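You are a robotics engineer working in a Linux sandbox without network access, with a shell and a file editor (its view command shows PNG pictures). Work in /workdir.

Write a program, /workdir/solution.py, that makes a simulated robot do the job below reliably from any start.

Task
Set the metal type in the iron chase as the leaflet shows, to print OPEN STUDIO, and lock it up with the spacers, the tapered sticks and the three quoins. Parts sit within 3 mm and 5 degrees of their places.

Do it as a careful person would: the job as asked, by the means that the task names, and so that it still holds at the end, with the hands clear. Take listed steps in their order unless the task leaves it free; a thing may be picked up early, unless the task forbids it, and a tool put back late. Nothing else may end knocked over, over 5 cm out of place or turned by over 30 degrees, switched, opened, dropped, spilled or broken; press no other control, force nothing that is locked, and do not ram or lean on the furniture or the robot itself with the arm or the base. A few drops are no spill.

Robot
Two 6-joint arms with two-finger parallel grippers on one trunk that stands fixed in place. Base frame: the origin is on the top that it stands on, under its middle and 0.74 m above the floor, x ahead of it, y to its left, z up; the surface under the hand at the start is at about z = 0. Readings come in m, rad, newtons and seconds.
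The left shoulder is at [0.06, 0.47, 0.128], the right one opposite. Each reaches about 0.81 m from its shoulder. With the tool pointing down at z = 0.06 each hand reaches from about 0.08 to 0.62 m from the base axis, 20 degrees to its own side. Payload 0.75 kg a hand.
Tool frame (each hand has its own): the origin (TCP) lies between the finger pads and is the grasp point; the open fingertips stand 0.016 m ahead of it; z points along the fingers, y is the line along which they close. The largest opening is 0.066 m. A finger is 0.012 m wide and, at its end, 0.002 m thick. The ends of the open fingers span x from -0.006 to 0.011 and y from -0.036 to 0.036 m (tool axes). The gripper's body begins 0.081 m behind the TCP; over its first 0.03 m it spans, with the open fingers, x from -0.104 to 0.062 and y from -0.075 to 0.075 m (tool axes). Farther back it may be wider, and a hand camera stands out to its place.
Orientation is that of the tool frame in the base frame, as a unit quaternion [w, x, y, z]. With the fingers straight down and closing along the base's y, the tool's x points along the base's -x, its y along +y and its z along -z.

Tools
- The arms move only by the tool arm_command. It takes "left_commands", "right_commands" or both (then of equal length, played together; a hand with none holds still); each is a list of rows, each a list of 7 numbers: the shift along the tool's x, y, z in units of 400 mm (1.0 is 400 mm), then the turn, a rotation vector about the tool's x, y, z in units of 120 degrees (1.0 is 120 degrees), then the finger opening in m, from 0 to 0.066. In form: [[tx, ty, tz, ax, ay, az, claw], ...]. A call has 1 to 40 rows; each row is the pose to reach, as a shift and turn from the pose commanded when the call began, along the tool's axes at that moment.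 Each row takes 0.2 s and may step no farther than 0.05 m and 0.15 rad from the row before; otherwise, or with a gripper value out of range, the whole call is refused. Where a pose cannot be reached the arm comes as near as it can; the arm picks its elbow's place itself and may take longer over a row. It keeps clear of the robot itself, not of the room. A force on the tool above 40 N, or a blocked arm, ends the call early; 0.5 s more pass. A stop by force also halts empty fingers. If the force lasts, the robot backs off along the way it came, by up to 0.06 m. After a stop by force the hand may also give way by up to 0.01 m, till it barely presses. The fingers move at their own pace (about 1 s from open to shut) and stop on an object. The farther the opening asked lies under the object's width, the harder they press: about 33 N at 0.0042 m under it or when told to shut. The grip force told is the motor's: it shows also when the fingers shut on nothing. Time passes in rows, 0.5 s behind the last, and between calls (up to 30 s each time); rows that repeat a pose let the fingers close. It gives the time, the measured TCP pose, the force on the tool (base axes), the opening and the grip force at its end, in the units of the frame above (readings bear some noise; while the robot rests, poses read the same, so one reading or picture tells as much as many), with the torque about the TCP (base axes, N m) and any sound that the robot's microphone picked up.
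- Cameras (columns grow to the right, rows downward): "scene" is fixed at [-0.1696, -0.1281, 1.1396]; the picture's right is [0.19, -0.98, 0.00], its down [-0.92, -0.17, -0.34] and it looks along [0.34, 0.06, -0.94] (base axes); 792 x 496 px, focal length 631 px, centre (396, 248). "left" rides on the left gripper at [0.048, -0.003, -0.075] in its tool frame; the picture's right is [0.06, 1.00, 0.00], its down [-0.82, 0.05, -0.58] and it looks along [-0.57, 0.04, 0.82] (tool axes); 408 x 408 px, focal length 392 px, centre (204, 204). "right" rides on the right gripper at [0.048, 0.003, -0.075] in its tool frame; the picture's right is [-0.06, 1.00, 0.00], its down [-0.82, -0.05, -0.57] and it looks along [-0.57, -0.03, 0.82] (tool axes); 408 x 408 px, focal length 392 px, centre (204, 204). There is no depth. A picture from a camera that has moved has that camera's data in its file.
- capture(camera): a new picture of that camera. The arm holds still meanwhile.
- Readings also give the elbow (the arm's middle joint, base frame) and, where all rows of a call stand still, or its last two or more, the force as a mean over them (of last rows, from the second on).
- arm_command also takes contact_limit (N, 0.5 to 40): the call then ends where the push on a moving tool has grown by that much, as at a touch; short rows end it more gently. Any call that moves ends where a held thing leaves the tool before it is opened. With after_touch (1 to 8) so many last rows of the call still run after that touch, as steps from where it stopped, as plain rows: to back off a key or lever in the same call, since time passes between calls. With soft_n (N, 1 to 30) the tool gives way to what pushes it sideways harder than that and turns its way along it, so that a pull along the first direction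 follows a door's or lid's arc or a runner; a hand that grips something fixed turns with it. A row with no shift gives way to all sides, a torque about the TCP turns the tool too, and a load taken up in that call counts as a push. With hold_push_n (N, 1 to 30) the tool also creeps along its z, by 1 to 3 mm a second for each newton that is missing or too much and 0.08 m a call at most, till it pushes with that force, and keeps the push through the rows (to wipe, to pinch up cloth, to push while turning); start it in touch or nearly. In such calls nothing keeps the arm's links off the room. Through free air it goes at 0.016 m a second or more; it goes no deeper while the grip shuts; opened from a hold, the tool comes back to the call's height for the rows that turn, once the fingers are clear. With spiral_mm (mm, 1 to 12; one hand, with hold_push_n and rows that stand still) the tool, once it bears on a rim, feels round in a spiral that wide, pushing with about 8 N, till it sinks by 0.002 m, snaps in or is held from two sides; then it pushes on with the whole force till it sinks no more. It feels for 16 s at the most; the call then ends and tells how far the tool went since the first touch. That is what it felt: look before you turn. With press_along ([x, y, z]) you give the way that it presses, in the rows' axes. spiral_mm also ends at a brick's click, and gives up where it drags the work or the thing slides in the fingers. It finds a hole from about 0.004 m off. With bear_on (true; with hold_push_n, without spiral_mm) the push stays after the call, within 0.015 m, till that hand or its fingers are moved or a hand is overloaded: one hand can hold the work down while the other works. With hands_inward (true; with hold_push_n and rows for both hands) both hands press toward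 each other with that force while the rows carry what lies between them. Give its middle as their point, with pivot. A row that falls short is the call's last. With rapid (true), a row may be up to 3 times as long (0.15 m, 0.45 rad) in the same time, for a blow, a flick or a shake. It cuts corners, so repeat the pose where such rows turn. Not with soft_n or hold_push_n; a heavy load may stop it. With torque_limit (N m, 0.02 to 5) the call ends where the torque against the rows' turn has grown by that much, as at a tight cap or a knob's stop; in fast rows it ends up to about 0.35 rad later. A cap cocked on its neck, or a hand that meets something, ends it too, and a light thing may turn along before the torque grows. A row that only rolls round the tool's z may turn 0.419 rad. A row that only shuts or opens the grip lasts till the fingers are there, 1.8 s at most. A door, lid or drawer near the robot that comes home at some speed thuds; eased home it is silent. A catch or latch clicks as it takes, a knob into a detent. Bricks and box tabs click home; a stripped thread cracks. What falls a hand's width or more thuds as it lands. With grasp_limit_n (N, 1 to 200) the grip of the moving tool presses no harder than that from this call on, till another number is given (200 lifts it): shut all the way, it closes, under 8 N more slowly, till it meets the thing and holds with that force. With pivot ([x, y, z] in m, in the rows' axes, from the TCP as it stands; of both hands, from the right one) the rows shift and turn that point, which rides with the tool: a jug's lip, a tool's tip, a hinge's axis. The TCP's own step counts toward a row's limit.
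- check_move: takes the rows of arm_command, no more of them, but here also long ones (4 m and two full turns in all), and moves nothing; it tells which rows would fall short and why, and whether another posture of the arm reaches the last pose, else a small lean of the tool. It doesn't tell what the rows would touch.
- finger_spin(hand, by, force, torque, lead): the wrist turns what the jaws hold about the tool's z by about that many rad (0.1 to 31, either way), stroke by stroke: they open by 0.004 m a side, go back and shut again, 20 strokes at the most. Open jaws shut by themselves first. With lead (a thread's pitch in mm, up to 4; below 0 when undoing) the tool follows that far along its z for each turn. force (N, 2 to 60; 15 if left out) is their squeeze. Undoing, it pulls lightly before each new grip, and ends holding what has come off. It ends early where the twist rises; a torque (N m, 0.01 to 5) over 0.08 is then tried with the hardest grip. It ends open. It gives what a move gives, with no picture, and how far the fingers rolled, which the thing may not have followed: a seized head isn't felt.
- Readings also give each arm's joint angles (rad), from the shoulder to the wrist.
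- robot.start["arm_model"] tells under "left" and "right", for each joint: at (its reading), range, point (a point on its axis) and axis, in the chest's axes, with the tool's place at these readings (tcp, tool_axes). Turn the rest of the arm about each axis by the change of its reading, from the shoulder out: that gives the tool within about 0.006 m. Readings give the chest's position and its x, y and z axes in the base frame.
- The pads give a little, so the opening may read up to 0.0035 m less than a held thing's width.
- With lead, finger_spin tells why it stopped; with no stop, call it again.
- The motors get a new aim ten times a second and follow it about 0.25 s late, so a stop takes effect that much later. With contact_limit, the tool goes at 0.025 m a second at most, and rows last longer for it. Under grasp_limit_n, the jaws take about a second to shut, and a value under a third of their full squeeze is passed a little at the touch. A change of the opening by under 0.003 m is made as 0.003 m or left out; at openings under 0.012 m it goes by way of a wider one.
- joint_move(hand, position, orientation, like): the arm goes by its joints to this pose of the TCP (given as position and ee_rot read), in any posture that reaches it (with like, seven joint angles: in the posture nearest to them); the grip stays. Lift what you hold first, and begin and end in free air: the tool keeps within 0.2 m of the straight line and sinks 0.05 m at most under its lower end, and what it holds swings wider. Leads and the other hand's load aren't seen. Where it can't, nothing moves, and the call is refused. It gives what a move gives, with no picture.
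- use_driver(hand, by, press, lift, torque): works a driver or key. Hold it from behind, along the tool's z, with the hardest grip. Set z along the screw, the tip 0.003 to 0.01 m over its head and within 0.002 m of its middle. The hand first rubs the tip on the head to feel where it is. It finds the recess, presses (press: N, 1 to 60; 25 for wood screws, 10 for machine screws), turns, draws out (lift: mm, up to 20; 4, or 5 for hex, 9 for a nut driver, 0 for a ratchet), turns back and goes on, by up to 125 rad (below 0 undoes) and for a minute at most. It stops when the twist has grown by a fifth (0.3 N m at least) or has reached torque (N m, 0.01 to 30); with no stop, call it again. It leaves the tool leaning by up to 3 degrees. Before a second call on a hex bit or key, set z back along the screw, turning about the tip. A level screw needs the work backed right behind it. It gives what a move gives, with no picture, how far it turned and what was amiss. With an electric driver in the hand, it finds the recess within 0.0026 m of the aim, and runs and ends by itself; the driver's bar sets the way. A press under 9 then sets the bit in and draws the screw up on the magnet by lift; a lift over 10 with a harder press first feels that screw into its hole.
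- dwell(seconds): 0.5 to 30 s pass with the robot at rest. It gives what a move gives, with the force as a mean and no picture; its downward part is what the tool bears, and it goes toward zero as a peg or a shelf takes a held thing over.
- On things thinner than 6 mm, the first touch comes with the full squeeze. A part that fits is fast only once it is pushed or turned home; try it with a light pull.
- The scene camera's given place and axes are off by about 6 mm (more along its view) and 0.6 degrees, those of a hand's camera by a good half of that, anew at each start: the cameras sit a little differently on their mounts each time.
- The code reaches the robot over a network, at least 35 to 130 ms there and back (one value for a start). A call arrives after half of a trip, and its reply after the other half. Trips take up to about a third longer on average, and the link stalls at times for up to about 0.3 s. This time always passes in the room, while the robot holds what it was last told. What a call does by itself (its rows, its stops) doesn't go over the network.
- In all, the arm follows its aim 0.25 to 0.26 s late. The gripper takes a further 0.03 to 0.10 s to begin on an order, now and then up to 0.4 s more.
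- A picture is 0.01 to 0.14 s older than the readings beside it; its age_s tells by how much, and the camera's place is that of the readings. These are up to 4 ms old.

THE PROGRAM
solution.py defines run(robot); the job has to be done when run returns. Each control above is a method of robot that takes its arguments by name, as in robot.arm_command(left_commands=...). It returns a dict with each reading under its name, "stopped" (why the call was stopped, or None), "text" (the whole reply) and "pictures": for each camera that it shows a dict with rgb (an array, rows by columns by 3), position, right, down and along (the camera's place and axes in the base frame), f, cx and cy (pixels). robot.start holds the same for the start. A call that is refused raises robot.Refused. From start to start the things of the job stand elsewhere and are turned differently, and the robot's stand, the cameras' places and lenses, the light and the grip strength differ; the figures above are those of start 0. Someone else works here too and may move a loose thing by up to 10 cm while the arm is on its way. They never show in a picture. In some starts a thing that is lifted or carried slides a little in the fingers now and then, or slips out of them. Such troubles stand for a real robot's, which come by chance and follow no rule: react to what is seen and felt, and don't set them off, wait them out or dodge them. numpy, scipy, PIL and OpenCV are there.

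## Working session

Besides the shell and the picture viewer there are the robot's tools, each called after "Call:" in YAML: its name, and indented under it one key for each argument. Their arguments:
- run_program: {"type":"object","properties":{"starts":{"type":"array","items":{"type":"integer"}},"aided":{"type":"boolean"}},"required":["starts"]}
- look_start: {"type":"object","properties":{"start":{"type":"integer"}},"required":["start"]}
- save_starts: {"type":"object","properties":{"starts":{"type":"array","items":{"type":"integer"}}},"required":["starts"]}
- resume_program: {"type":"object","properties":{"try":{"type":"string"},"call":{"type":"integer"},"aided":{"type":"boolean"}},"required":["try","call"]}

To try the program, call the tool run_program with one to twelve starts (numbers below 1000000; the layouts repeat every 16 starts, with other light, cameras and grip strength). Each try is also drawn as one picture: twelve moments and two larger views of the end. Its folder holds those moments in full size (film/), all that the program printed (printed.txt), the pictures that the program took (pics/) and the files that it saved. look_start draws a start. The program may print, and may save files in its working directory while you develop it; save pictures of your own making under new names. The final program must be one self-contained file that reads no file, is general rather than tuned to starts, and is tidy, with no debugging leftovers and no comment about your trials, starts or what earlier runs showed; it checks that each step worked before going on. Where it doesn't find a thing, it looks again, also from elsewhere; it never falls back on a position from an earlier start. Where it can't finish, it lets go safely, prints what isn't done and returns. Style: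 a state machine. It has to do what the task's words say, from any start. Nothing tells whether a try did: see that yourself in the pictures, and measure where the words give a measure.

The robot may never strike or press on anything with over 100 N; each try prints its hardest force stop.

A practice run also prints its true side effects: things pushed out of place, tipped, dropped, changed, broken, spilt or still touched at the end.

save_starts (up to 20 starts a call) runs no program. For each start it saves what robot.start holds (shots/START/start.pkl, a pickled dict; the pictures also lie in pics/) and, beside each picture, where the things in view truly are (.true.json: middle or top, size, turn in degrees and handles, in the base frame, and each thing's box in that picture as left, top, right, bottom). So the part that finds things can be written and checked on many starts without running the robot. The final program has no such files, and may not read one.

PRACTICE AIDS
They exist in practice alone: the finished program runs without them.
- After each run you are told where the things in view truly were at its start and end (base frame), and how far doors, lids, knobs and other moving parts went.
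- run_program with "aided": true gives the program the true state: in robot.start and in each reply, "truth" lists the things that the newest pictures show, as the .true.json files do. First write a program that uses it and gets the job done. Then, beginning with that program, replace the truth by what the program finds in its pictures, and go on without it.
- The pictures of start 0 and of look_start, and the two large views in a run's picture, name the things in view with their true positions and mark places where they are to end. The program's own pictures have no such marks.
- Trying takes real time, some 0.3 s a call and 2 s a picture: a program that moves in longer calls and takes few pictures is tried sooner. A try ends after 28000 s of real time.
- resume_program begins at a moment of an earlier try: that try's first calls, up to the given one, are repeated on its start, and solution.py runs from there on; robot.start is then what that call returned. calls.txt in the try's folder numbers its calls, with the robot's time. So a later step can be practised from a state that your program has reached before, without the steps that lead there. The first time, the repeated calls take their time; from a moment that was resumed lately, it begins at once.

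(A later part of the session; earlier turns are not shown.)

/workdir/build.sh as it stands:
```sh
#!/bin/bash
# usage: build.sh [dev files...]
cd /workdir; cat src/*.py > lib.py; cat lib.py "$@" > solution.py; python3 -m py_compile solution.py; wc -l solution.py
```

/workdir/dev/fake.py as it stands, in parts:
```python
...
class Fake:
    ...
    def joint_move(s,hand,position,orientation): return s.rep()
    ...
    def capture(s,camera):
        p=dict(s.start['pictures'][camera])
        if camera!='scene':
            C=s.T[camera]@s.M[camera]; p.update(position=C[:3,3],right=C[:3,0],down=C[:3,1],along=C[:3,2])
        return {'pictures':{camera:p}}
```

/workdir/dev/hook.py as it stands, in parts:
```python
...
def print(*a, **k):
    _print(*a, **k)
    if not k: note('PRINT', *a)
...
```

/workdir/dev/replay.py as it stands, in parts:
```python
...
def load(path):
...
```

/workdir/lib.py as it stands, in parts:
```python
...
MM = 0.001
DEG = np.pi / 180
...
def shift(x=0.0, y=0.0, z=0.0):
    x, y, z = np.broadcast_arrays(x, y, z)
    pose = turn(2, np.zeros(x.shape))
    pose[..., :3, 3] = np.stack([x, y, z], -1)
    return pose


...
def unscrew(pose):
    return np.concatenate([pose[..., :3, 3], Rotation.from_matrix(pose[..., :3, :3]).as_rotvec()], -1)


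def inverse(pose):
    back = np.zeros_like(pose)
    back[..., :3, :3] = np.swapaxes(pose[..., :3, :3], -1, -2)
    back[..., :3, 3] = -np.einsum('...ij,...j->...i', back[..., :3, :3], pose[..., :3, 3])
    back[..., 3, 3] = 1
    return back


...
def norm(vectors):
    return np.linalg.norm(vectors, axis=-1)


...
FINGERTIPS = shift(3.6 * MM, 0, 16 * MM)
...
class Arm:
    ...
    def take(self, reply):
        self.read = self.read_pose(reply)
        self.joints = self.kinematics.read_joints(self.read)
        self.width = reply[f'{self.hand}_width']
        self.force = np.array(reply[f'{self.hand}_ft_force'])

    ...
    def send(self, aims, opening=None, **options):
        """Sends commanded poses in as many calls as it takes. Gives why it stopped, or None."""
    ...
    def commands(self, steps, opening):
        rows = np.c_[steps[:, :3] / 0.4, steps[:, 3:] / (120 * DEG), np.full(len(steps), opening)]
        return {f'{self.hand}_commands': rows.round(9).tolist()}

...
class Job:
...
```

```bash
cd /workdir; cat src/75_plan.py
```

```text
# ---------------------------------------------------------------------------------------------
# Planning grasps, places to put down, and pushes
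# ---------------------------------------------------------------------------------------------

LET_GO = 4.5 * MM
ROOMY = 3.5 * MM
CARRY_HEIGHT = 0.046


def centroid(outline):
    following = np.roll(outline, -1, 0)
    areas = outline[:, 0] * following[:, 1] - outline[:, 1] * following[:, 0]
    return areas @ (outline + following) / (3 * areas.sum())


def rim_points(part, pose):
    return carry(pose, at_height(cut_up(part.shape.outline, 3 * MM)[0][:, 0], part.shape.height / 2))


def nearby(solids, points, distance):
    return solids[plane_gaps(points, solids).max(-1).min(0) < distance]


def finger_gap(tool, opening, solids):
    return gap_to(carry(tool, finger_points(opening)), solids).min()


@dataclass
class Grasp:
    """A way to hold a part: the tool's pose in the part's frame, and the width between the fingers."""
    hold: np.ndarray
    width: float
    cost: float

    def carrying(self, pose):
        """The tool's pose with the part lifted from this pose to the height at which it is carried."""
        return shift(z=CARRY_HEIGHT - pose[..., 2, 3]) @ pose @ self.hold

    def strain(self, bench, arm, pose):
        return np.maximum(bench.room.strain(arm, pose @ self.hold), bench.room.strain(arm, self.carrying(pose)))


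def grasps(part, rolls=(0,)):
    """Grasps across each pair of opposite sides, upright or leaning along those sides."""
    outline, normals = part.shape.outline, outward(part.shape.outline)
    found = []
    for side in range(4):
        across = normals[side] - normals[side - 2]
        across /= norm(across)
        along = np.array([across[1], -across[0]])
        for off_middle in (0, -0.12, 0.12):
            point = centroid(outline) + off_middle * np.ptp(outline @ along) * along
            near, far = ((outline[k] - point) @ normals[k] / (across @ normals[k]) for k in (side, side - 2))
            if near - far > 0.045:
                continue
            for lean, roll, higher in grid(span(40, 10) * DEG, rolls, [0, 2.5 * MM]):
                height = 5.5 * MM + higher + 5 * MM * abs(np.sin(lean)) + (near - far) / 2 * abs(np.sin(roll))
                tool = (level(*point + across * (near + far) / 2, np.arctan2(along[1], along[0]), height)
                        @ turn(0, roll) @ tool_pose(0, 0, 0, 0, lean) @ inverse(FINGERTIPS))
                found.append(Grasp(tool, near - far, (lean / (22 * DEG)) ** 2 + 5 * abs(off_middle) + 300 * higher))
    return found


def pick_opening(grasp, pose, solids):
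    """How wide the fingers can be open around a part that lies at this pose, or None."""
    for spare in (16 * MM, 11 * MM, 7 * MM):
        if finger_gap(pose @ grasp.hold, grasp.width + spare, solids) > 2 * MM:
            return grasp.width + spare
    return None


def set_backs(part):
    """The shifts from its place at which a part may be put down, to be pushed home from there."""
    if part.wedge is None:
        return at_height(grid(np.arange(24) * MM, np.arange(24) * MM), 0)
    return at_height(np.outer(np.arange(64) * MM, part.wedge), 0)


@dataclass
class Landing:
    """Where a part is lowered, with how much room round it, and where it is then slid to and let go."""
    drop: np.ndarray
    rest: np.ndarray
    room: float = ROOMY
    cost: float = 0.0


def landing(bench, part, grasp):
    """The best landing in the chase for a part that is held so."""
    place, backs = bench.chase.pose @ part.place, set_backs(part)
    shifts, lengths = backs @ place[:3, :3].T, np.abs(backs).sum(1)
    shut, opened = (carry(place @ grasp.hold, finger_points(grasp.width + extra)) for extra in (0, LET_GO))
    low, rim = shut[:, 2] < Room.TALLEST_PART, rim_points(part, place)
    solids = nearby(bench.solids(part), np.r_[opened[low], rim], norm(shifts).max() + 5 * MM)
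    shut_gaps, open_gaps, part_gaps = (np.array([gap_to(points + step, solids).min() for step in shifts])
                                       for points in (shut[low], opened[low], rim))
    room = np.minimum(np.minimum(shut_gaps, part_gaps), ROOMY)
    drop = np.argmax(room - 0.02 * lengths)
    nearer = (np.abs(backs) <= np.abs(backs[drop])).all(1) & (part_gaps > min(-1.5 * MM, part_gaps[drop] - MM))
    nearer &= (part.wedge is None) | (lengths > 9 * MM)
    rest = np.argmin(np.where(nearer, lengths + 20 * np.maximum(0, 0.8 * MM - open_gaps), np.inf))
    cost = lengths[rest] / (0.014 if part.wedge is None else 0.05) + (ROOMY - room[drop]) / MM
    return Landing(shift(*shifts[drop]) @ place, shift(*shifts[rest]) @ place, room[drop], cost)


@dataclass
class Carry:
    """One trip of a part: into the chase, or to a stage on the table from which it can go on."""
    arm: Arm
    grasp: Grasp
    pose: np.ndarray
    cost: float
    stage: np.ndarray = None

    def allowed(self, bench, pose):
        return bench.allows(self.arm, pose @ self.grasp.hold, self.grasp.width + 12 * MM)


def ways_to_pick(bench, part, rolls=(0,)):
    solids, ways = bench.solids(part), []
    for pose in [part.pose] + [part.pose @ HALF_TURN] * part.reversible:
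        for grasp in grasps(part, rolls):
            opening = pick_opening(grasp, pose, solids)
            for arm in bench.arms if opening else []:
                cost = grasp.strain(bench, arm, pose) + (grasp.width + 16 * MM - opening) / (9 * MM)
                if np.isfinite(cost):
                    ways.append(Carry(arm, grasp, pose, cost))
    return ways


def plan_carry(bench, part):
    """The best way to bring a part to the chase, directly if that goes well, else by way of a stage."""
    place, picks, known = bench.chase.pose @ part.place, ways_to_pick(bench, part), {}

    def best_endings(ways, count):
        """The cheapest of these ways to hold the part with which it can be put into the chase."""
        ways = [(way.cost + way.grasp.cost + way.grasp.strain(bench, way.arm, place), way) for way in ways]
        endings = []
        for cost, way in sorted(ways, key=lambda item: item[0]):
            if np.isinf(cost) or (len(endings) >= count and cost + 0.5 > endings[count - 1].cost):
                break
            key = way.grasp.hold.tobytes()
            if key not in known:
                known[key] = landing(bench, part, way.grasp)
            if known[key].room > 1.5 * MM and all(way.allowed(bench, pose) for pose in (way.pose, known[key].drop)):
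                endings = sorted(endings + [replace(way, cost=cost + known[key].cost)], key=lambda way: way.cost)
        return endings[:count]

    direct = best_endings(picks, 1)
    if direct and direct[0].cost < 4.5:
        return direct[0]
    endings = best_endings([Carry(arm, grasp, place, 0) for arm in bench.arms for grasp in grasps(part)], 4)
    endings += best_endings([Carry(arm, grasp, place, 0) for arm in bench.arms for grasp in grasps(part)
                             if endings and arm is not endings[0].arm], 3)
    staged = plan_stage(bench, part, picks, endings)
    for roll in np.radians([10, 20, 30, 40]):
        if not direct and not staged:
            staged = plan_stage(bench, part, ways_to_pick(bench, part, (-roll, roll)), endings)
    options = direct + ([replace(staged, cost=staged.cost + 2.5)] if staged else [])
    if not options:
        raise Trouble(f'no way to bring the {part.name} to its place')
    return min(options, key=lambda way: way.cost)


def free_poses(bench, part):
    """Poses on the table with room all round the part."""
    x, y, yaw = grid(np.arange(0.06, 0.6, 0.015), np.arange(-0.42, 0.42, 0.015), np.arange(-180, 180, 30) * DEG).T
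    cells = at_height(grid(np.arange(-0.1, 0.8, 0.004), np.arange(-0.6, 0.6, 0.004)), 5 * MM)
    gaps = np.minimum(gap_to(cells, bench.solids(part)), bench.room.distance(cells) - 0.03).reshape(-1, 300).astype(np.float32)
    poses = level(x, y, yaw)
    rims = carry(poses, at_height(cut_up(part.shape.outline, 15 * MM)[0][:, 0], 0))
    return poses[sample(gaps, (rims[..., 1::-1] - (-0.6, -0.1)) / 0.004).min(1) > 0.02]


def nearest_stage(bench, arm, part, grasp):
    """The nearest free spot of the table on which a part in the hand can be put down."""
    stages = free_poses(bench, part)
    moves = np.abs(arm.kinematics.joints(stages @ grasp.hold) - arm.joints).sum(1)
    costs = grasp.strain(bench, arm, stages) + np.nan_to_num(moves) + 4 * norm(stages[:, :2, 3] - bench.chase.pose[:2, 3])
    if np.isinf(costs.min()):
        raise Trouble(f'no free spot for the {part.name}')
    return stages[costs.argmin()]


def plan_stage(bench, part, picks, endings):
    """The best first trip to a free spot of the table from which one of the endings can pick the part."""
    if not picks or not endings:
        return None
    stages = free_poses(bench, part)
    onward = np.min([way.cost + way.grasp.strain(bench, way.arm, stages) for way in endings], 0)
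    stages, onward = stages[np.isfinite(onward)], onward[np.isfinite(onward)]
    options = []
    for arm in bench.arms if len(stages) else []:
        own = sorted([way for way in picks if way.arm is arm], key=lambda way: way.cost + way.grasp.cost)
        for way in own[:4] + own[4::max(3, len(own) // 16)]:
            costs = (way.cost + way.grasp.cost / 2 + way.grasp.strain(bench, arm, stages) + onward
                     + 2 * norm(stages[:, :2, 3] - bench.chase.pose[:2, 3]))
            options.append(replace(way, cost=costs.min(), stage=stages[costs.argmin()]))
    return next((way for way in sorted(options, key=lambda way: way.cost)
                 if np.isfinite(way.cost) and way.allowed(bench, way.pose) and way.allowed(bench, way.stage)), None)


@dataclass
class Push:
    """A stroke of the shut fingers: it starts behind a part, and at its end the part is home."""
    arm: Arm
    start: np.ndarray
    touch: np.ndarray
    end: np.ndarray
    cost: float


def pushing_tools(tippiness):
    """Tool poses (and their costs) that push along x with one side of the shut fingers, tips at the origin."""
    for yaw, flare in np.radians([(0, 20), (90, 24), (180, 11), (270, 24)]):
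        for slope, roll in grid([flare, flare / 2, -3 * DEG], span(30, 15) * DEG):
            tool = turn(1, slope) @ turn(0, roll) @ turn(1, -flare) @ tool_pose(0, 0, 0, yaw) @ inverse(FINGERTIPS)
            yield tool, 8 * (1 + tool[2, 2]) + tippiness * max(slope, 0) / (20 * DEG) + abs(roll)


def plan_push(bench, arm, part, way):
    """The best stroke that takes a part home, bearing on the side of it that faces away from way."""
    shape, solids = part.shape, bench.solids(part)
    middle = carry(part.pose, at_height(centroid(shape.outline)[None], 0))[0]
    frame = level(*middle[:2], np.arctan2(way[1], way[0]), FLOOR)
    homing = bench.chase.pose @ part.place @ inverse(part.pose)
    sides = part.solids[0, :4]
    back = sides[np.argmin(sides[:, :3] @ way)]
    length, width = np.ptp(carry(inverse(frame) @ part.pose, at_height(shape.outline, 0)), axis=0)[:2]
    lagging_end = np.clip(-yaw_of(homing) * width / (10 * MM), -0.3, 0.3)
    solids = nearby(solids, middle[None], shape.radius + 0.1)
    fingers, options = finger_points(0), []
    for tool, cost in pushing_tools((shape.height / length) ** 2):
        points = carry(tool, fingers)
        for height, off_middle in grid([4.5 * MM, 8 * MM], span(0.3, 0.1)):
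            lift = height - points[:, 2].min()
            low = points[points[:, 2] + lift < shape.height + 0.7 * MM]
            front = low[low[:, 0] > low[:, 0].max() - 0.5 * MM]
            placed = frame @ shift(0, off_middle * width - front[:, 1].mean(), lift)
            touch = shift(*way * ((carry(placed, low) @ back[:3] + back[3]) / -(back[:3] @ way)).min()) @ placed @ tool
            forward, aside = (((homing - np.eye(4)) @ touch @ FINGERTIPS)[:3, 3] @ frame[:3, :3])[:2]
            end = shift(*frame[:3, :3] @ (forward, np.clip(aside, -3 * MM, 3 * MM), 0)) @ touch
            options += [Push(arm, shift(*-way * run_up) @ touch, touch, end,
                             cost + 200 * height + (6 + 40 * width) * abs(off_middle - lagging_end) + extra)
                        for run_up, extra in ((4.5 * MM, 0), (2.5 * MM, 0.6), (1 * MM, 1.2))]
    starts, ends = np.array([push.start for push in options]), np.array([push.end for push in options])
    strains = np.max([bench.room.strain(arm, tools) for tools in (starts, ends, raised(starts), raised(ends))], 0)
    options = [replace(push, cost=push.cost + strain) for push, strain in zip(options, strains) if np.isfinite(strain)]
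    best = None
    for push in sorted(options, key=lambda push: push.cost):
        if best and push.cost > best.cost:
            break
        gap = min(finger_gap(tool, 0, solids) for tool in (push.start, push.end))
        cost = push.cost + max(0, 2 * MM - gap) / MM
        if gap > 0 and (not best or cost < best.cost) and bench.allows(arm, push.start, 0):
            best = replace(push, cost=cost)
    return best
```

```bash
cd /workdir; cat src/80_job.py
```

```text
# ---------------------------------------------------------------------------------------------
# The state machine. Each state is a method that returns the next one
# ---------------------------------------------------------------------------------------------

class Job:
    HOME = 0.9 * MM
    NEAR_ENOUGH = 2.0 * MM

    def __init__(self, robot):
        self.bench = Bench(robot)
        self.done = []
        self.arm = self.bench.arms[0]
        self.part = self.carry = self.opening = None
        self.holding = False
        self.pushes = [0, 0]
        self.troubles = 0
        self.last_seen = np.array([0.3, 0, 0])

    def run(self, state):
        while state:
            try:
                state = state()
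            except Trouble as trouble:
                print(f'Trouble: {trouble}.')
                self.troubles += 1
                state = self.recover if self.troubles < 8 else None

    def survey(self):
        """Calibrates the arms, and finds the leaflet, the chase and the parts."""
        bench = self.bench
        views = [view for arm in bench.arms for view in bench.survey(arm)]
        calibrate(bench.arms, views)
        leaflet, _ = find_leaflet(views)
        if leaflet is not None:
            bench.room.set_leaflet(leaflet)
        search([bench.chase] + bench.parts, views, TABLE, [0], bench.solids())
        missing = [thing for thing in [bench.chase] + bench.parts if thing.pose is None]
        if missing:
            print('missing', [thing.name for thing in missing])
            seen = np.any([coverage(view.arm, view.tool, TABLE_CELLS, 40) for view in views], 0)
            views += list(bench.scan(1.0 - seen, 0.17))
            search(missing, views, TABLE, [0], bench.solids())
        return self.choose

    def choose(self):
        """Takes up the next part of the leaflet, and decides what it needs."""
        bench = self.bench
        part = next((part for part in bench.parts if part not in self.done), None)
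        if part is None:
            return self.finish
        if part is not self.part:
            self.part, self.pushes = part, [0, 0]
        if any(thing.pose is None for thing in [bench.chase] + bench.parts):
            return self.seek
        if self.in_lane(part):
            return self.inspect
        self.carry = plan_carry(bench, part)
        self.arm, part.pose = self.carry.arm, self.carry.pose
        note('plan', part.name, self.carry)
        return self.pick

    def offset(self, part):
        """How far each corner of a part lies from its place, in the chase's axes."""
        corners = at_height(part.shape.outline, 0)
        return (carry(inverse(self.bench.chase.pose) @ part.pose, corners) - carry(part.place, corners))[:, :2]

    def in_lane(self, part):
        """Whether a part lies where pushes can bring it home."""
        if not self.bench.in_chase(part):
            return False
        if part.reversible and abs(yaw_of(inverse(self.bench.chase.pose) @ part.pose)) > np.pi / 2:
            part.pose = part.pose @ HALF_TURN
        askew = abs(yaw_of(inverse(self.bench.chase.pose) @ part.pose))
        return askew < 15 * DEG and norm(set_backs(part)[:, :2] - self.offset(part).mean(0)).min() < 6 * MM

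    def seek(self):
        """Looks for the things that are not where they were."""
        bench = self.bench
        missing = [thing for thing in [bench.chase] + bench.parts if thing.pose is None]
        for reach in (0.13, 1.0):
            area = np.clip(self.last_seen[:2] + np.array([[-reach], [reach]]) * 1.3, *TABLE)
            views = list(bench.scan(1.0 * (norm(TABLE_CELLS - self.last_seen) < reach), 0.15))
            found = search(missing, views, area, [0, FLOOR], bench.solids())
            note('seek', len(views), {name: [round(float(score), 2) for score, _, _ in found[name]] for name in found})
            missing = [thing for thing in missing if thing.pose is None]
            if not missing:
                return self.choose
        print('not found: ' + ', '.join(thing.name for thing in missing))
        return self.finish

    def lose(self, part):
        note('LOST', part.name, part.pose[:3, 3] / MM)
        self.last_seen, part.pose = part.pose[:3, 3], None
        return self.choose

    def pick(self):
        bench, arm, part, grasp = self.bench, self.arm, self.part, self.carry.grasp
        bench.travel(arm, raised(part.pose @ grasp.hold, 0.055), WIDE_OPEN)
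        if not bench.measure(part, arm.look(), 5 * MM):
            return self.lose(part)
        opening = pick_opening(grasp, part.pose, bench.solids(part))
        if opening is None or np.isinf(grasp.strain(bench, arm, part.pose)):
            return self.choose
        tool = part.pose @ grasp.hold
        arm.glide(raised(tool, 0.037), opening=opening)
        arm.trim(1.2 * MM, 3 * MM)
        stopped = arm.glide(tool, contact_limit=35)
        if stopped:
            raise Trouble(f'the fingers met something over the {part.name}: {stopped}')
        arm.trim(1.5 * MM, 1.5 * MM)
        arm.grip(0)
        note('grip', arm, grasp.width)
        if abs(arm.width + MM - grasp.width) > 3.5 * MM:
            arm.grip(opening)
            raise Trouble(f'the {part.name} was not gripped')
        held = inverse(arm.pose) @ part.pose
        held[1, 3] = inverse(grasp.hold)[1, 3]
        self.carry.grasp = replace(grasp, hold=inverse(held))
        self.holding = True
        return self.bring

    def bring(self):
        """Lifts the part, carries it over its goal and measures how it lies in the fingers."""
        bench, arm, part, grasp = self.bench, self.arm, self.part, self.carry.grasp
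        if arm.glide(shift(z=CARRY_HEIGHT - part.pose[2, 3]) @ arm.goal):
            raise Trouble(f'the {part.name} could not be lifted')
        stage = self.carry.stage
        drop = landing(bench, part, grasp).drop if stage is None else stage
        middles = np.linspace(-1, 1, 7)[:, None] * np.diag(np.ptp(part.shape.outline, axis=0) / 2).max(0) * (
            np.ptp(part.shape.outline, axis=0) == np.ptp(part.shape.outline, axis=0).max())
        load = np.c_[carry(inverse(grasp.hold), at_height(middles, part.shape.height / 2)), np.full(7, 0.016)]
        bench.travel(arm, grasp.carrying(drop), load=load)
        view = arm.look()
        closing = np.abs(grasp.hold[:3, 1]).round()
        reach = np.r_[(1 - closing) * 5 * MM, closing * min(8 * MM / part.shape.radius, 14 * DEG)]
        expected = view.tool @ inverse(grasp.hold)
        fit = fit_shape(part.shape, expected, [view], NO_SOLIDS, reach,
                        np.r_[1 * MM, 1 * MM, 1 * MM, 1 * DEG, 1 * DEG, 2 * DEG] + reach / 4)
        note('held', fit, expected, arm)
        slid = unscrew(inverse(expected) @ fit.pose)
        if fit.score > 0.45 and norm(slid[:3] * (1 - closing)) > 3.5 * MM:
            self.carry.grasp = replace(grasp, hold=shift(*-slid[:3] * (1 - closing)) @ grasp.hold)
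        part.pose = view.tool @ inverse(self.carry.grasp.hold)
        if stage is None and not bench.measure_chase(view):
            raise Trouble('the chase is not where it was')
        return self.put_down

    def put_down(self):
        bench, arm, part, grasp = self.bench, self.arm, self.part, self.carry.grasp
        spot = landing(bench, part, grasp) if self.carry.stage is None else Landing(self.carry.stage, self.carry.stage)
        drop, rest = spot.drop, spot.rest
        note('room', spot.room / MM)
        arm.glide(shift(z=0.036 - drop[2, 3]) @ drop @ grasp.hold)
        arm.trim(0.9 * MM, 3 * MM)
        note('over', arm)
        stopped = arm.glide(shift(z=2 * MM) @ drop @ grasp.hold, contact_limit=35)
        note('down', arm)
        if stopped or arm.miss[2] < -6 * MM:
            raise Trouble(f'the {part.name} met something on its way down: {stopped}')
        slide = (rest - drop)[:3, 3]
        beyond = slide / max(norm(slide), MM) * 1.5 * MM * (part.wedge is None)
        arm.glide(shift(*beyond + (0, 0, 1.5 * MM)) @ rest @ grasp.hold, step=5 * MM)
        note('slid', arm)
        arm.grip(grasp.width + LET_GO)
        self.holding, part.pose = False, rest
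        arm.glide(raised(arm.goal))
        return self.inspect if self.carry.stage is None else self.choose

    def inspect(self):
        """Measures the part in the chase, and decides whether it needs a push."""
        bench, part = self.bench, self.part
        for arm in sorted(bench.arms, key=lambda arm: arm is not self.arm):
            tool = bench.close_up(arm, part)
            if tool is not None:
                break
        else:
            raise Trouble(f'the {part.name} cannot be seen in the chase')
        self.arm = arm
        bench.travel(arm, tool, WIDE_OPEN)
        view = arm.look()
        if not bench.measure_chase(view):
            raise Trouble('the chase is not where it was')
        if not bench.measure(part, view, 5 * MM):
            return self.lose(part)
        note('offset', self.offset(part))
        return self.push if self.in_lane(part) else self.choose

    def push(self):
        bench, part = self.bench, self.part
        offset = self.offset(part)
        axes = [0, 1] if part.wedge is None else [int(np.argmax(part.wedge))]
        lags = offset.max(0) if part.wedge is None else offset.mean(0) + 0.3 * MM + 0.01 * (sum(self.pushes) == 0)
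        axes = [axis for axis in axes if lags[axis] > (self.HOME if self.pushes[axis] < 2 else self.NEAR_ENOUGH)]
        if not axes:
            self.done.append(part)
            return self.choose
        axis = max(axes, key=lambda axis: lags[axis])
        if self.pushes[axis] >= 5:
            raise Trouble(f'the {part.name} does not go home')
        way = -bench.chase.pose[:3, axis]
        plans = [plan_push(bench, arm, part, way) for arm in bench.arms]
        push = min(filter(None, plans), key=lambda push: push.cost + 2 * (push.arm is not self.arm), default=None)
        if push is None:
            raise Trouble(f'no room to push the {part.name}')
        arm = self.arm = push.arm
        self.pushes[axis] += 1
        note('push', axis, push)
        bench.travel(arm, raised(push.start, 0.04), 0)
        arm.trim(0.9 * MM, 3 * MM)
        stopped = arm.glide(push.start, contact_limit=35)
        note('behind', arm)
        if stopped or arm.miss[2] < -5 * MM:
            raise Trouble(f'the fingers met something behind the {part.name}: {stopped}')
        if part.wedge is None:
            beyond = (3.5 + 1.5 * self.pushes[axis]) * MM * way - 2.5 * MM * bench.chase.pose[:3, 1 - axis] * (np.ptp(part.shape.outline[:, 1 - axis]) < 0.05)
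        else:
            beyond = (1.5 + 1.5 * self.pushes[axis]) * MM * way
        arm.glide(shift(*beyond) @ push.end, step=4 * MM)
        note('pushed', arm, float((push.end @ FINGERTIPS - arm.pose @ FINGERTIPS)[:3, 3] @ way / MM))
        reached = (arm.pose @ FINGERTIPS - push.end @ FINGERTIPS)[:3, 3] @ way
        arm.glide(shift(*way * (reached - 3 * MM)) @ push.end)
        arm.glide(raised(arm.goal))
        part.pose = shift(*(push.end - push.touch)[:3, 3] + way * min(0, reached + MM)) @ part.pose
        return self.inspect

    def recover(self):
        arm, part = self.arm, self.part
        arm.glide(raised(arm.goal, 0.056))
        if not self.holding:
            return self.choose
        part.pose = arm.pose @ inverse(self.carry.grasp.hold)
        if arm.width < 3 * MM:
            self.holding = False
            return self.lose(part)
        self.carry.stage = nearest_stage(self.bench, arm, part, self.carry.grasp)
        return self.bring

    def finish(self):
        for arm in self.bench.arms:
            self.bench.park(arm)
        return None


def run(robot):
    job = Job(robot)
    job.run(job.survey)
```

```bash
cd /workdir; cat dev/hook.py dev/res.py dev/replay.py show.py dev/sum.sh dev/held.py mont.py; ls runs; du -sh runs; df -h . | tail -1; free -m
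```

```text
# ======== development hook ========
import pickle as _pickle, time as _time
np.set_printoptions(precision=1, suppress=True, linewidth=200)
REC = []
FITS = []
_LOG = open('log.txt', 'w')
class _Rec:
    def __init__(s, robot):
        s._r = robot; s.Refused = robot.Refused; s.start = robot.start; REC.append(('start', {}, robot.start))
    def __getattr__(s, name):
        def call(**kw):
            try: r = getattr(s._r, name)(**kw)
            except s.Refused as e:
                REC.append((name, kw, ('refused', str(e)))); note('REFUSED', name, str(e)); raise
            REC.append((name, kw, r))
            if r.get('stopped'): note('STOPPED', r['stopped'])
            for k in r:
                if name != 'check_move' and not (k.startswith(('left', 'right', 'chest')) and 'reach' not in k or k in ('stopped', 'text', 'clock', 'pictures', 'taken')): note('EXTRA', k, r[k])
            return r
        return call
def note(*items):
    out = []
    for k, a in enumerate(items):
        if isinstance(a, Fit):
            e = unscrew(inverse(items[k + 1]) @ a.pose)
            out.append(f'b{a.body:.2f} m{a.mark:.2f} d{e[:3] / MM}{e[3:] / DEG} sd{(a.doubt[:3] / MM).max():.2f}')
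            FITS.append((len(REC) - 1, items[0], a, items[k + 1]))
        elif isinstance(a, Arm): out.append(f'{a.hand[0]} miss{a.miss / MM} F{a.force} w{a.width / MM:.1f}')
        elif isinstance(a, Carry):
            g = a.grasp; out.append(f'{a.arm.hand} cost{a.cost:.1f} w{g.width / MM:.0f} lean{np.degrees(np.arccos(-g.hold[2, 2])):.0f} ' + ('' if a.stage is None else f'stage{a.stage[:2, 3] / MM}'))
        elif isinstance(a, Push): out.append(f'{a.arm.hand} cost{a.cost:.1f} lean{np.degrees(np.arccos(-a.start[2, 2])):.0f} face{(a.end - a.start)[:3, 3] @ a.start[:3, :3] / MM} way{(a.end - a.start)[:2, 3] / MM}')
        elif isinstance(a, np.ndarray) and a.shape == (4, 4): pass
        elif isinstance(a, np.ndarray) and a.shape == (4, 2): out.append(f'mean{a.mean(0) / MM} max{a.max(0) / MM}')
        elif isinstance(a, float): out.append(f'{a:.4g}')
        else: out.append(str(a))
    print(len(REC) - 1, *out, file=_LOG, flush=True)
_print = print
def print(*a, **k):
    _print(*a, **k)
    if not k: note('PRINT', *a)
_Job = Job
SNAPS = {}
class Job(_Job):
    def __init__(s, robot):
        super().__init__(robot); global JOB; JOB = s
    def choose(s):
        b = s.bench
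        SNAPS[len(REC) - 1] = dict(poses=[p.pose for p in [b.chase] + b.parts], done=[b.parts.index(p) for p in s.done])
        return super().choose()
def restore(robot, path, call):
    """A job as it stood at a call of an earlier try (for resume_program)."""
    d = _pickle.load(open(f'/workdir/runs/{path}/rec.pkl', 'rb'))
    robot.start = d['rec'][0][2]; REC[:] = d['rec'][:call + 1]; FITS.clear()
    job = Job(robot); b = job.bench; snap = d['snaps'][call]
    last = [r for _, _, r in REC if isinstance(r, dict) and 'left_position' in r][-1]
    for a, e, w in zip(b.arms, d['errors'], d['wood']):
        a.kinematics.adopt(e); a.wood = w; a.take(last); a.lose_aim()
    for p, pose in zip([b.chase] + b.parts, snap['poses']): p.pose = pose
    job.done = [b.parts[k] for k in snap['done']]; b.room.set_leaflet(d['leaflet'])
    return job
_run = run
def run(robot):
    t = _time.time()
    try: (globals().get('experiment') or _run)(_Rec(robot))
    finally:
        _pickle.dump(dict(rec=REC, fits=[(n, k, (f.pose, f.body, f.mark), p) for n, k, f, p in FITS],
                          errors=[a.kinematics.errors for a in JOB.bench.arms], wood=[a.wood for a in JOB.bench.arms],
                          poses=[p.pose for p in [JOB.bench.chase] + JOB.bench.parts], leaflet=JOB.bench.room.leaflet, snaps=SNAPS), open('rec.pkl', 'wb'))
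        print('real %.0f s, cpu %.0f s, done %d' % (_time.time() - t, _time.process_time(), len(JOB.done)))

def experiment(robot):
    job = restore(robot, '009_start0', 744); job.run(job.choose)
"""Rebuild arms and views from a recorded run."""
import sys,pickle,re
sys.path.insert(0,'/workdir')
from lib import *
np.set_printoptions(precision=3, suppress=True, linewidth=200)
class Stub:
    class Refused(Exception): pass
Bench.allows=lambda b,arm,tool,o: b.room.body_clearance(tool)>0.02
def load(path):
    d=pickle.load(open(path+'/rec.pkl','rb')); rec=d['rec']
    r=Stub(); r.start=rec[0][2]
    arms={h:Arm(r,h) for h in ('left','right')}; views=[]
    for n,(name,kw,rep) in enumerate(rec[1:],1):
        if isinstance(rep,tuple): continue
        if name=='capture':
            if kw['camera'] in arms:
                v=View(arms[kw['camera']],rep['pictures'][kw['camera']]); v.n=n; views.append(v)
        elif 'left_position' in rep:
            for a in arms.values(): a.take(rep)
    return list(arms.values()),views,d
def mosaic(views,z,cell=0.001,x=(-0.1,0.72),y=(-0.62,0.6)):
    X,Y=np.meshgrid(np.arange(x[1],x[0],-cell),np.arange(y[1],y[0],-cell),indexing='ij')
    P=np.stack([X,Y,np.full_like(X,z)],-1); out=np.zeros(X.shape+(3,),np.uint8); best=np.zeros(X.shape)
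    for v in views:
        px=v.pixels(P); s=v.eye-P; q=(s[...,2]/norm(s))**6/norm(s)*(sample(v.room,px)>10)
        m=q>best; out[m]=sample(v.rgb,px)[m]; best[m]=q[m]
    return out
def loadcal(path):
    arms,views,d=load(path); e,tools,wood,n=pickle.load(open(path+'/cal.pkl','rb'))
    for a,x,w in zip(arms,e,wood): a.kinematics.adopt(x); a.wood=w
    for v,t,k in zip(views,tools,n): v.settle(inverse(v.arm.kinematics.pose(v.joints))@t); v.matches=k
    return arms,views,d
def draw(im,px,col=(0,255,255),sc=1,closed=True):
    cv2.polylines(im,[(np.clip((px+.5)*sc-.5,-1e4,1e4)*16).round().astype(np.int32)],closed,col,1,cv2.LINE_AA,4)
def big(rgb,sc,gamma=1): return cv2.resize((255*(rgb/255.)**gamma).astype(np.uint8),None,fx=sc,fy=sc,interpolation=cv2.INTER_CUBIC)
def benchat(path,call=None):
    """A Bench as it stood at a snapshot, with all views (calibrated)."""
    arms,views,d=load(path)
    for a,e,w in zip(arms,d['errors'],d['wood']): a.kinematics.adopt(e); a.wood=w; a.lose_aim()
    for v in views: v.settle()
    b=Bench(arms[0].robot); b.arms=arms; b.room.set_leaflet(d['leaflet'])
    poses=d['poses'] if call is None else d['snaps'][max(k for k in d['snaps'] if k<=call)]['poses']
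    for p,pose in zip([b.chase]+b.parts,poses): p.pose=pose
    return b,views,d
def overlay(b,views,name='view/a.png',z=0.016,cell=0.001,x=(-0.1,0.72),y=(-0.62,0.6)):
    im=mosaic(views,z,cell,x,y)
    for p in [b.chase]+b.parts:
        if p.pose is not None:
            P=carry(p.pose,at_height(p.shape.outline,0)); draw(im,np.c_[(y[1]-P[:,1])/cell,(x[1]-P[:,0])/cell])
    cv2.imwrite(name,im[...,::-1])
"""show.py RUN call [call...]: pictures with the fits made on them."""
from dev.replay import *
b,views,d=benchat('runs/'+sys.argv[1]); byname={p.name:p for p in [b.chase]+b.parts}; ims=[]
sc=2 if len(sys.argv)>3 else 3
for n in map(int,sys.argv[2:]):
    v=min(views,key=lambda v:abs(v.n-n)); im=big(v.rgb,sc,0.7)
    for m,k,(pose,body,mark),prior in d['fits']:
        if m==v.n:
            if k=='held': k=[f[1] for f in d['fits'] if f[0]<m and f[1] not in('held','chase')][-1]
            s=byname[k].shape; pieces=s.pieces(carry(inverse(pose),v.eye[None])[0])
            ok=~hidden(carry(pose,pieces.mean(1)),v.eye,s.solids_at(pose))
            for e in pieces[ok]: draw(im,v.pixels(carry(pose,e)),(0,255,255) if k=='chase' else (0,255,0),sc,False)
    cv2.putText(im,str(v.n),(5,20),0,0.7,(255,255,255),2); ims.append(im)
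while len(ims)%2 and len(ims)>1: ims.append(ims[0]*0)
cv2.imwrite('view/a.png',(np.vstack([np.hstack(ims[k:k+2]) for k in range(0,len(ims),2)]))[...,::-1])
#!/bin/bash
# short digest of run logs
for r in "$@"; do echo "== $r: pushes $(grep -c ' push ' $r/log.txt) stages $(grep -c 'stage' $r/log.txt)"; grep -a "PRINT\|EXTRA\|LOST\|seek\|REFUSED" $r/log.txt | cut -c1-170 | uniq -f1 | head -${N:-14}; done
"""For each carry: in-hand fit and where the part was found after being put down."""
import sys,re
for r in sys.argv[1:]:
    print('==',r); L=[l for l in open(r+'/log.txt',errors='ignore') if 'EXTRA' not in l]
    for i,l in enumerate(L):
        if ' plan ' in l: plan=l.split(' plan ')[1].strip(); name=re.split(' (left|right) ',plan)[0]
        if ' held ' in l:
            m=re.search(r'b(\S+) m(\S+) d\[(.*?)\]\[(.*?)\]',l)
            if not m: continue
            t=[float(x) for x in (m[3]+' '+m[4]).split()]
            nx=next((k for k in L[i+1:] if f' {name} b' in k or 'PRINT' in k),'')
            m2=re.search(r'd\[(.*?)\]\[(.*?)\]',nx); u=[float(x) for x in (m2[1]+' '+m2[2]).split()] if m2 else [9]*6
            if max(map(abs,t[:3]))>1.8 or max(map(abs,t[3:]))>3 or max(map(abs,u[:2]))>2.5: print(l.split()[0],plan[:44].ljust(44),m[1],m[2],t,'->',u[:2],u[5])
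import sys,glob
from PIL import Image
def mont(fs,out='view/a.png',cols=4,sc=1.0):
    ims=[Image.open(f) if isinstance(f,str) else Image.fromarray(f) for f in fs]
    w=int(max(i.width for i in ims)*sc); h=int(max(i.height for i in ims)*sc)
    cols=min(cols,len(ims)); rows=(len(ims)+cols-1)//cols
    W=Image.new('RGB',(w*cols,h*rows))
    for k,i in enumerate(ims): W.paste(i.resize((int(i.width*sc),int(i.height*sc)),Image.LANCZOS),((k%cols)*w,(k//cols)*h))
    W.save('/workdir/'+out)
if __name__=='__main__':
    mont(sys.argv[3:],cols=int(sys.argv[1]),sc=float(sys.argv[2]))
002_start9
003_start0
004_start0
005_start0
006_start0
006_start4
007_start0
008_start0
008_start4
008_start8
009_start0
010_start0
011_start0
012_start0
013_start0
014_start0
015_start0
016_start0
017_start1
017_start2
017_start3
017_start4
018_start3
019_start10
019_start11
019_start12
019_start13
019_start14
019_start15
019_start3
019_start5
019_start6
019_start7
019_start8
019_start9
2.4G	runs
/dev/vda        252G  4.0G   78G   5% /
               total        used        free      shared  buff/cache   available
Mem:            3984         363        3389          13         461        3621
Swap:              0           0           0
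```

View /workdir/start0/pics/000_scene.png

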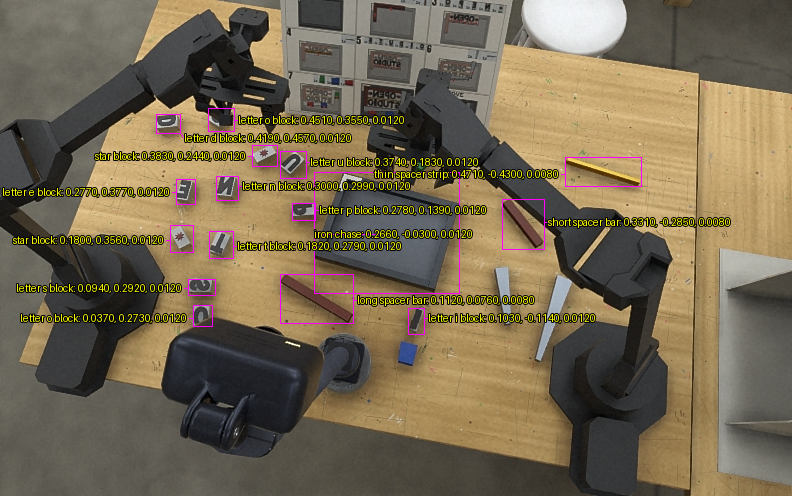

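```bash
cd /workdir; cp -r src src_v1; cp solution.py solution_v1.py; cp lib.py lib_v1.py
cat > dev/e9.py <<'EOF'

def experiment(robot):
    job = Job(robot); b = job.bench; A, B = b.arms
    def frame(z, y, p):
        z = np.array(z, float) / norm(np.array(z, float)); y = np.array(y, float); y = y - z * (y @ z); y /= norm(y)
        T = shift(*p); T[:3, :3] = np.c_[np.cross(y, z), y, z]; return T
    def go(arm, T):
        x, y, z, w = Rotation.from_matrix(T[:3, :3]).as_quat()
        r = robot.joint_move(hand=arm.hand, position=T[:3, 3].tolist(), orientation=[float(v) for v in (w, x, y, z)])
        arm.take(r); arm.aim = T; print(arm.hand, r['stopped'], np.round(r[arm.hand + '_joint angles'], 2).tolist())
    P = np.array([0.33, 0, 0.2])
    for tilt in (50, 62):
        s, c = np.sin(tilt * DEG), np.cos(tilt * DEG)
        TA = frame((0, -s, -c), (1, 0, 0), P) @ shift(z=4 * MM) @ inverse(FINGERTIPS)
        if TA[2, 0] > 0: TA = frame((0, -s, -c), (-1, 0, 0), P) @ shift(z=4 * MM) @ inverse(FINGERTIPS)
        TB = frame((0, s, -c), (0, c, s), P) @ shift(z=4 * MM) @ inverse(FINGERTIPS)
        go(B, TB @ shift(z=-0.1)); go(A, TA); A.send([A.aim], 0.042); B.send([B.aim], 0.031)
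        for dx in (0, 0.005, 0.01, 0.015):
            steps = unscrew(inverse(B.aim) @ shift(x=dx) @ TB @ shift(z=np.linspace(-0.06, 0.018, 40)))
            print(tilt, dx, robot.check_move(**B.commands(steps, 0.031))['text'][:330])
        print(B.send([TB @ shift(z=z) for z in np.linspace(-0.09, -0.02, 8)]), (inverse(TB) @ B.read)[:3, 3] / MM)
        robot.capture(camera='right'); robot.capture(camera='scene')
        B.send([TB @ shift(z=-0.1)])
EOF
./build.sh dev/hook.py dev/e9.py; python3 -c "
import pickle;d=pickle.load(open('runs/019_start5/rec.pkl','rb'));print(d['rec'][0][2]['arm_model']['left']['range'])"; grep -ah " grip " runs/019_start*/log.txt | awk '{w=$(NF-1); sub("w","",w); d=w-$NF*1000; printf "%s %.0f %.1f\n",$3,$NF*1000,d}' | sort -k2,2n | awk '{a[$2]=a[$2]" "$3} END{for(k in a) print k":"a[k]}' | sort -n | cut -c1-160
```

```text
1863 solution.py
[[-3.05433, 3.05433], [-1.81514, 1.22173], [0.0, 0.0], [0.03491, 3.10669], [-3.05433, 3.05433], [-1.8326, 2.19911], [-3.05433, 3.05433]]
8: -0.4 -0.5 -0.5 -0.5 -0.5 -0.6 -0.6 -0.6 -0.6 -0.7
15: -0.5 -0.6
17: -0.4 -0.5 -0.5 -0.2 -0.2 -0.3 -0.4 -0.4 -0.4 -0.4 -0.4 -0.5 -0.5 -0.5 -0.5 -0.5 -0.5 -0.5 -0.5 -0.5 -0.6
19: -0.1 0.1 0.2 0.3 0.4 0.4 0.4
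20: 1.4
21: -0.1 0.2 0.2 0.2 0.2 0.3 0.5 0.6
22: -0.5 -0.7 -0.7 -0.7 -0.8 -0.9 -0.9 -0.9 -0.9 -0.9 -0.9 -0.5
23: -0.4 -0.5
24: 0.0 0.0 0.0 0.2
25: -0.4 -0.6 -0.6
27: -0.6 -0.3
28: -0.4 -0.4 -0.6
29: -0.2 -0.3 -0.4 -0.4 -0.4 -0.5 -0.5 -0.5 -0.5 -0.5
30: -0.6 -0.6
36: -0.6 -0.7 -0.7 -0.5 -0.5 -0.5 -0.6 -0.6 -0.6 -0.6 -0.6 -0.6 -0.6 -0.7 -0.7 -0.7 -0.8 -0.8 -0.8 -0.8 -0.9
42: -0.3 -0.3 -0.3 -0.3 -0.3 -0.3 -0.3 -0.3 -0.3 -0.3 -0.4 -0.4 -0.4 -0.4 -0.4 -0.4 -0.4 -0.4 -0.4 -0.4 -0.4 -0.4 -0.4 -0.4 -0.4 -0.4 -0.4 -0.4 -0.4 -0.5 -0.5 -
```

Call:
run_program:
  starts: [0]

```text
start 0: the program ran to its end; ended at 17 s after 24 calls; force stops 0; side effects: none; picture: runs/020_start0/film.png
truly, at the start (base frame, m): iron chase middle [0.266, -0.03, 0.012], turned -96.0 degrees; short spacer bar middle [0.331, -0.285, 0.008], turned -46.0 degrees; long spacer bar middle [0.112, 0.076, 0.008], turned 69.0 degrees; star block middle [0.383, 0.244, 0.012], turned -139.0 degrees; letter n block middle [0.3, 0.299, 0.012], turned -86.0 degrees; letter e block middle [0.277, 0.377, 0.012], turned -88.0 degrees; letter p block middle [0.278, 0.139, 0.012], turned 16.0 degrees; letter o block middle [0.451, 0.355, 0.012], turned 67.0 degrees; star block middle [0.18, 0.356, 0.012], turned -48.0 degrees; letter o block middle [0.037, 0.273, 0.012], turned -76.0 degrees; letter i block middle [0.103, -0.114, 0.012], turned -99.0 degrees; letter d block middle [0.419, 0.457, 0.012], turned 18.0 degrees; letter u block middle [0.374, 0.183, 0.012], turned 60.0 degrees; letter t block middle [0.182, 0.279, 0.012], turned 81.0 degrees; letter s block middle [0.094, 0.292, 0.012], turned -171.0 degrees; thin spacer strip middle [0.471, -0.43, 0.008], turned 81.0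 degrees
truly, at the end (base frame, m): iron chase middle [0.266, -0.03, 0.012], turned -96.0 degrees; short spacer bar middle [0.331, -0.285, 0.008], turned -46.0 degrees; long spacer bar middle [0.112, 0.076, 0.008], turned 69.0 degrees; star block middle [0.383, 0.244, 0.012], turned -139.0 degrees; letter n block middle [0.3, 0.299, 0.012], turned -86.0 degrees; letter e block middle [0.277, 0.377, 0.012], turned -88.0 degrees; letter p block middle [0.278, 0.139, 0.012], turned 16.0 degrees; letter o block middle [0.451, 0.355, 0.012], turned 67.0 degrees; star block middle [0.18, 0.356, 0.012], turned -48.0 degrees; letter o block middle [0.037, 0.273, 0.012], turned -76.0 degrees; letter i block middle [0.103, -0.114, 0.012], turned -99.0 degrees; letter d block middle [0.419, 0.457, 0.012], turned 18.0 degrees; letter u block middle [0.374, 0.183, 0.012], turned 60.0 degrees; letter t block middle [0.182, 0.279, 0.012], turned 81.0 degrees; letter s block middle [0.094, 0.292, 0.012], turned -171.0 degrees; thin spacer strip middle [0.471, -0.43, 0.008], turned 81.0 degrees
right None [0.7, 0.03, 0.0, 1.66, 0.77, 1.0, 0.42]
left None [0.86, 0.21, 0.0, 1.6, 0.79, 0.78, -1.14]
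50 0 every row is in reach
50 0.005 every row is in reach
50 0.01 every row is in reach
50 0.015 every row is in reach
None [  1.4  -9.4 -16.6]
right None [0.62, -0.01, 0.0, 1.89, 1.15, 0.91, 0.02]
left None [0.82, 0.21, 0.0, 1.76, 1.24, 0.7, -1.58]
62 0 every row is in reach
62 0.005 every row is in reach
62 0.01 every row is in reach
62 0.015 every row is in reach
None [  2.1  -9.5 -17.7]
real 6 s, cpu 1 s, done 0
```

```bash
cd /workdir; ls runs/020_start0/pics | head -20; python3 mont.py 3 0.8 runs/020_start0/pics/*_right.png; python3 - <<'EOF'
from PIL import Image
import glob
a=Image.open('/workdir/view/a.png'); s=Image.open(sorted(glob.glob('/workdir/runs/020_start0/pics/*_scene.png'))[-1]).crop((200,0,560,326))
W=Image.new('RGB',(a.width+s.width,326)); W.paste(a,(0,0)); W.paste(s,(a.width,0)); W.save('/workdir/view/a.png')
EOF
```

```text
000_left.json
000_left.png
000_right.json
000_right.png
000_scene.json
000_scene.png
011_right.json
011_right.png
012_scene.json
012_scene.png
024_right.json
024_right.png
025_scene.json
025_scene.png
```

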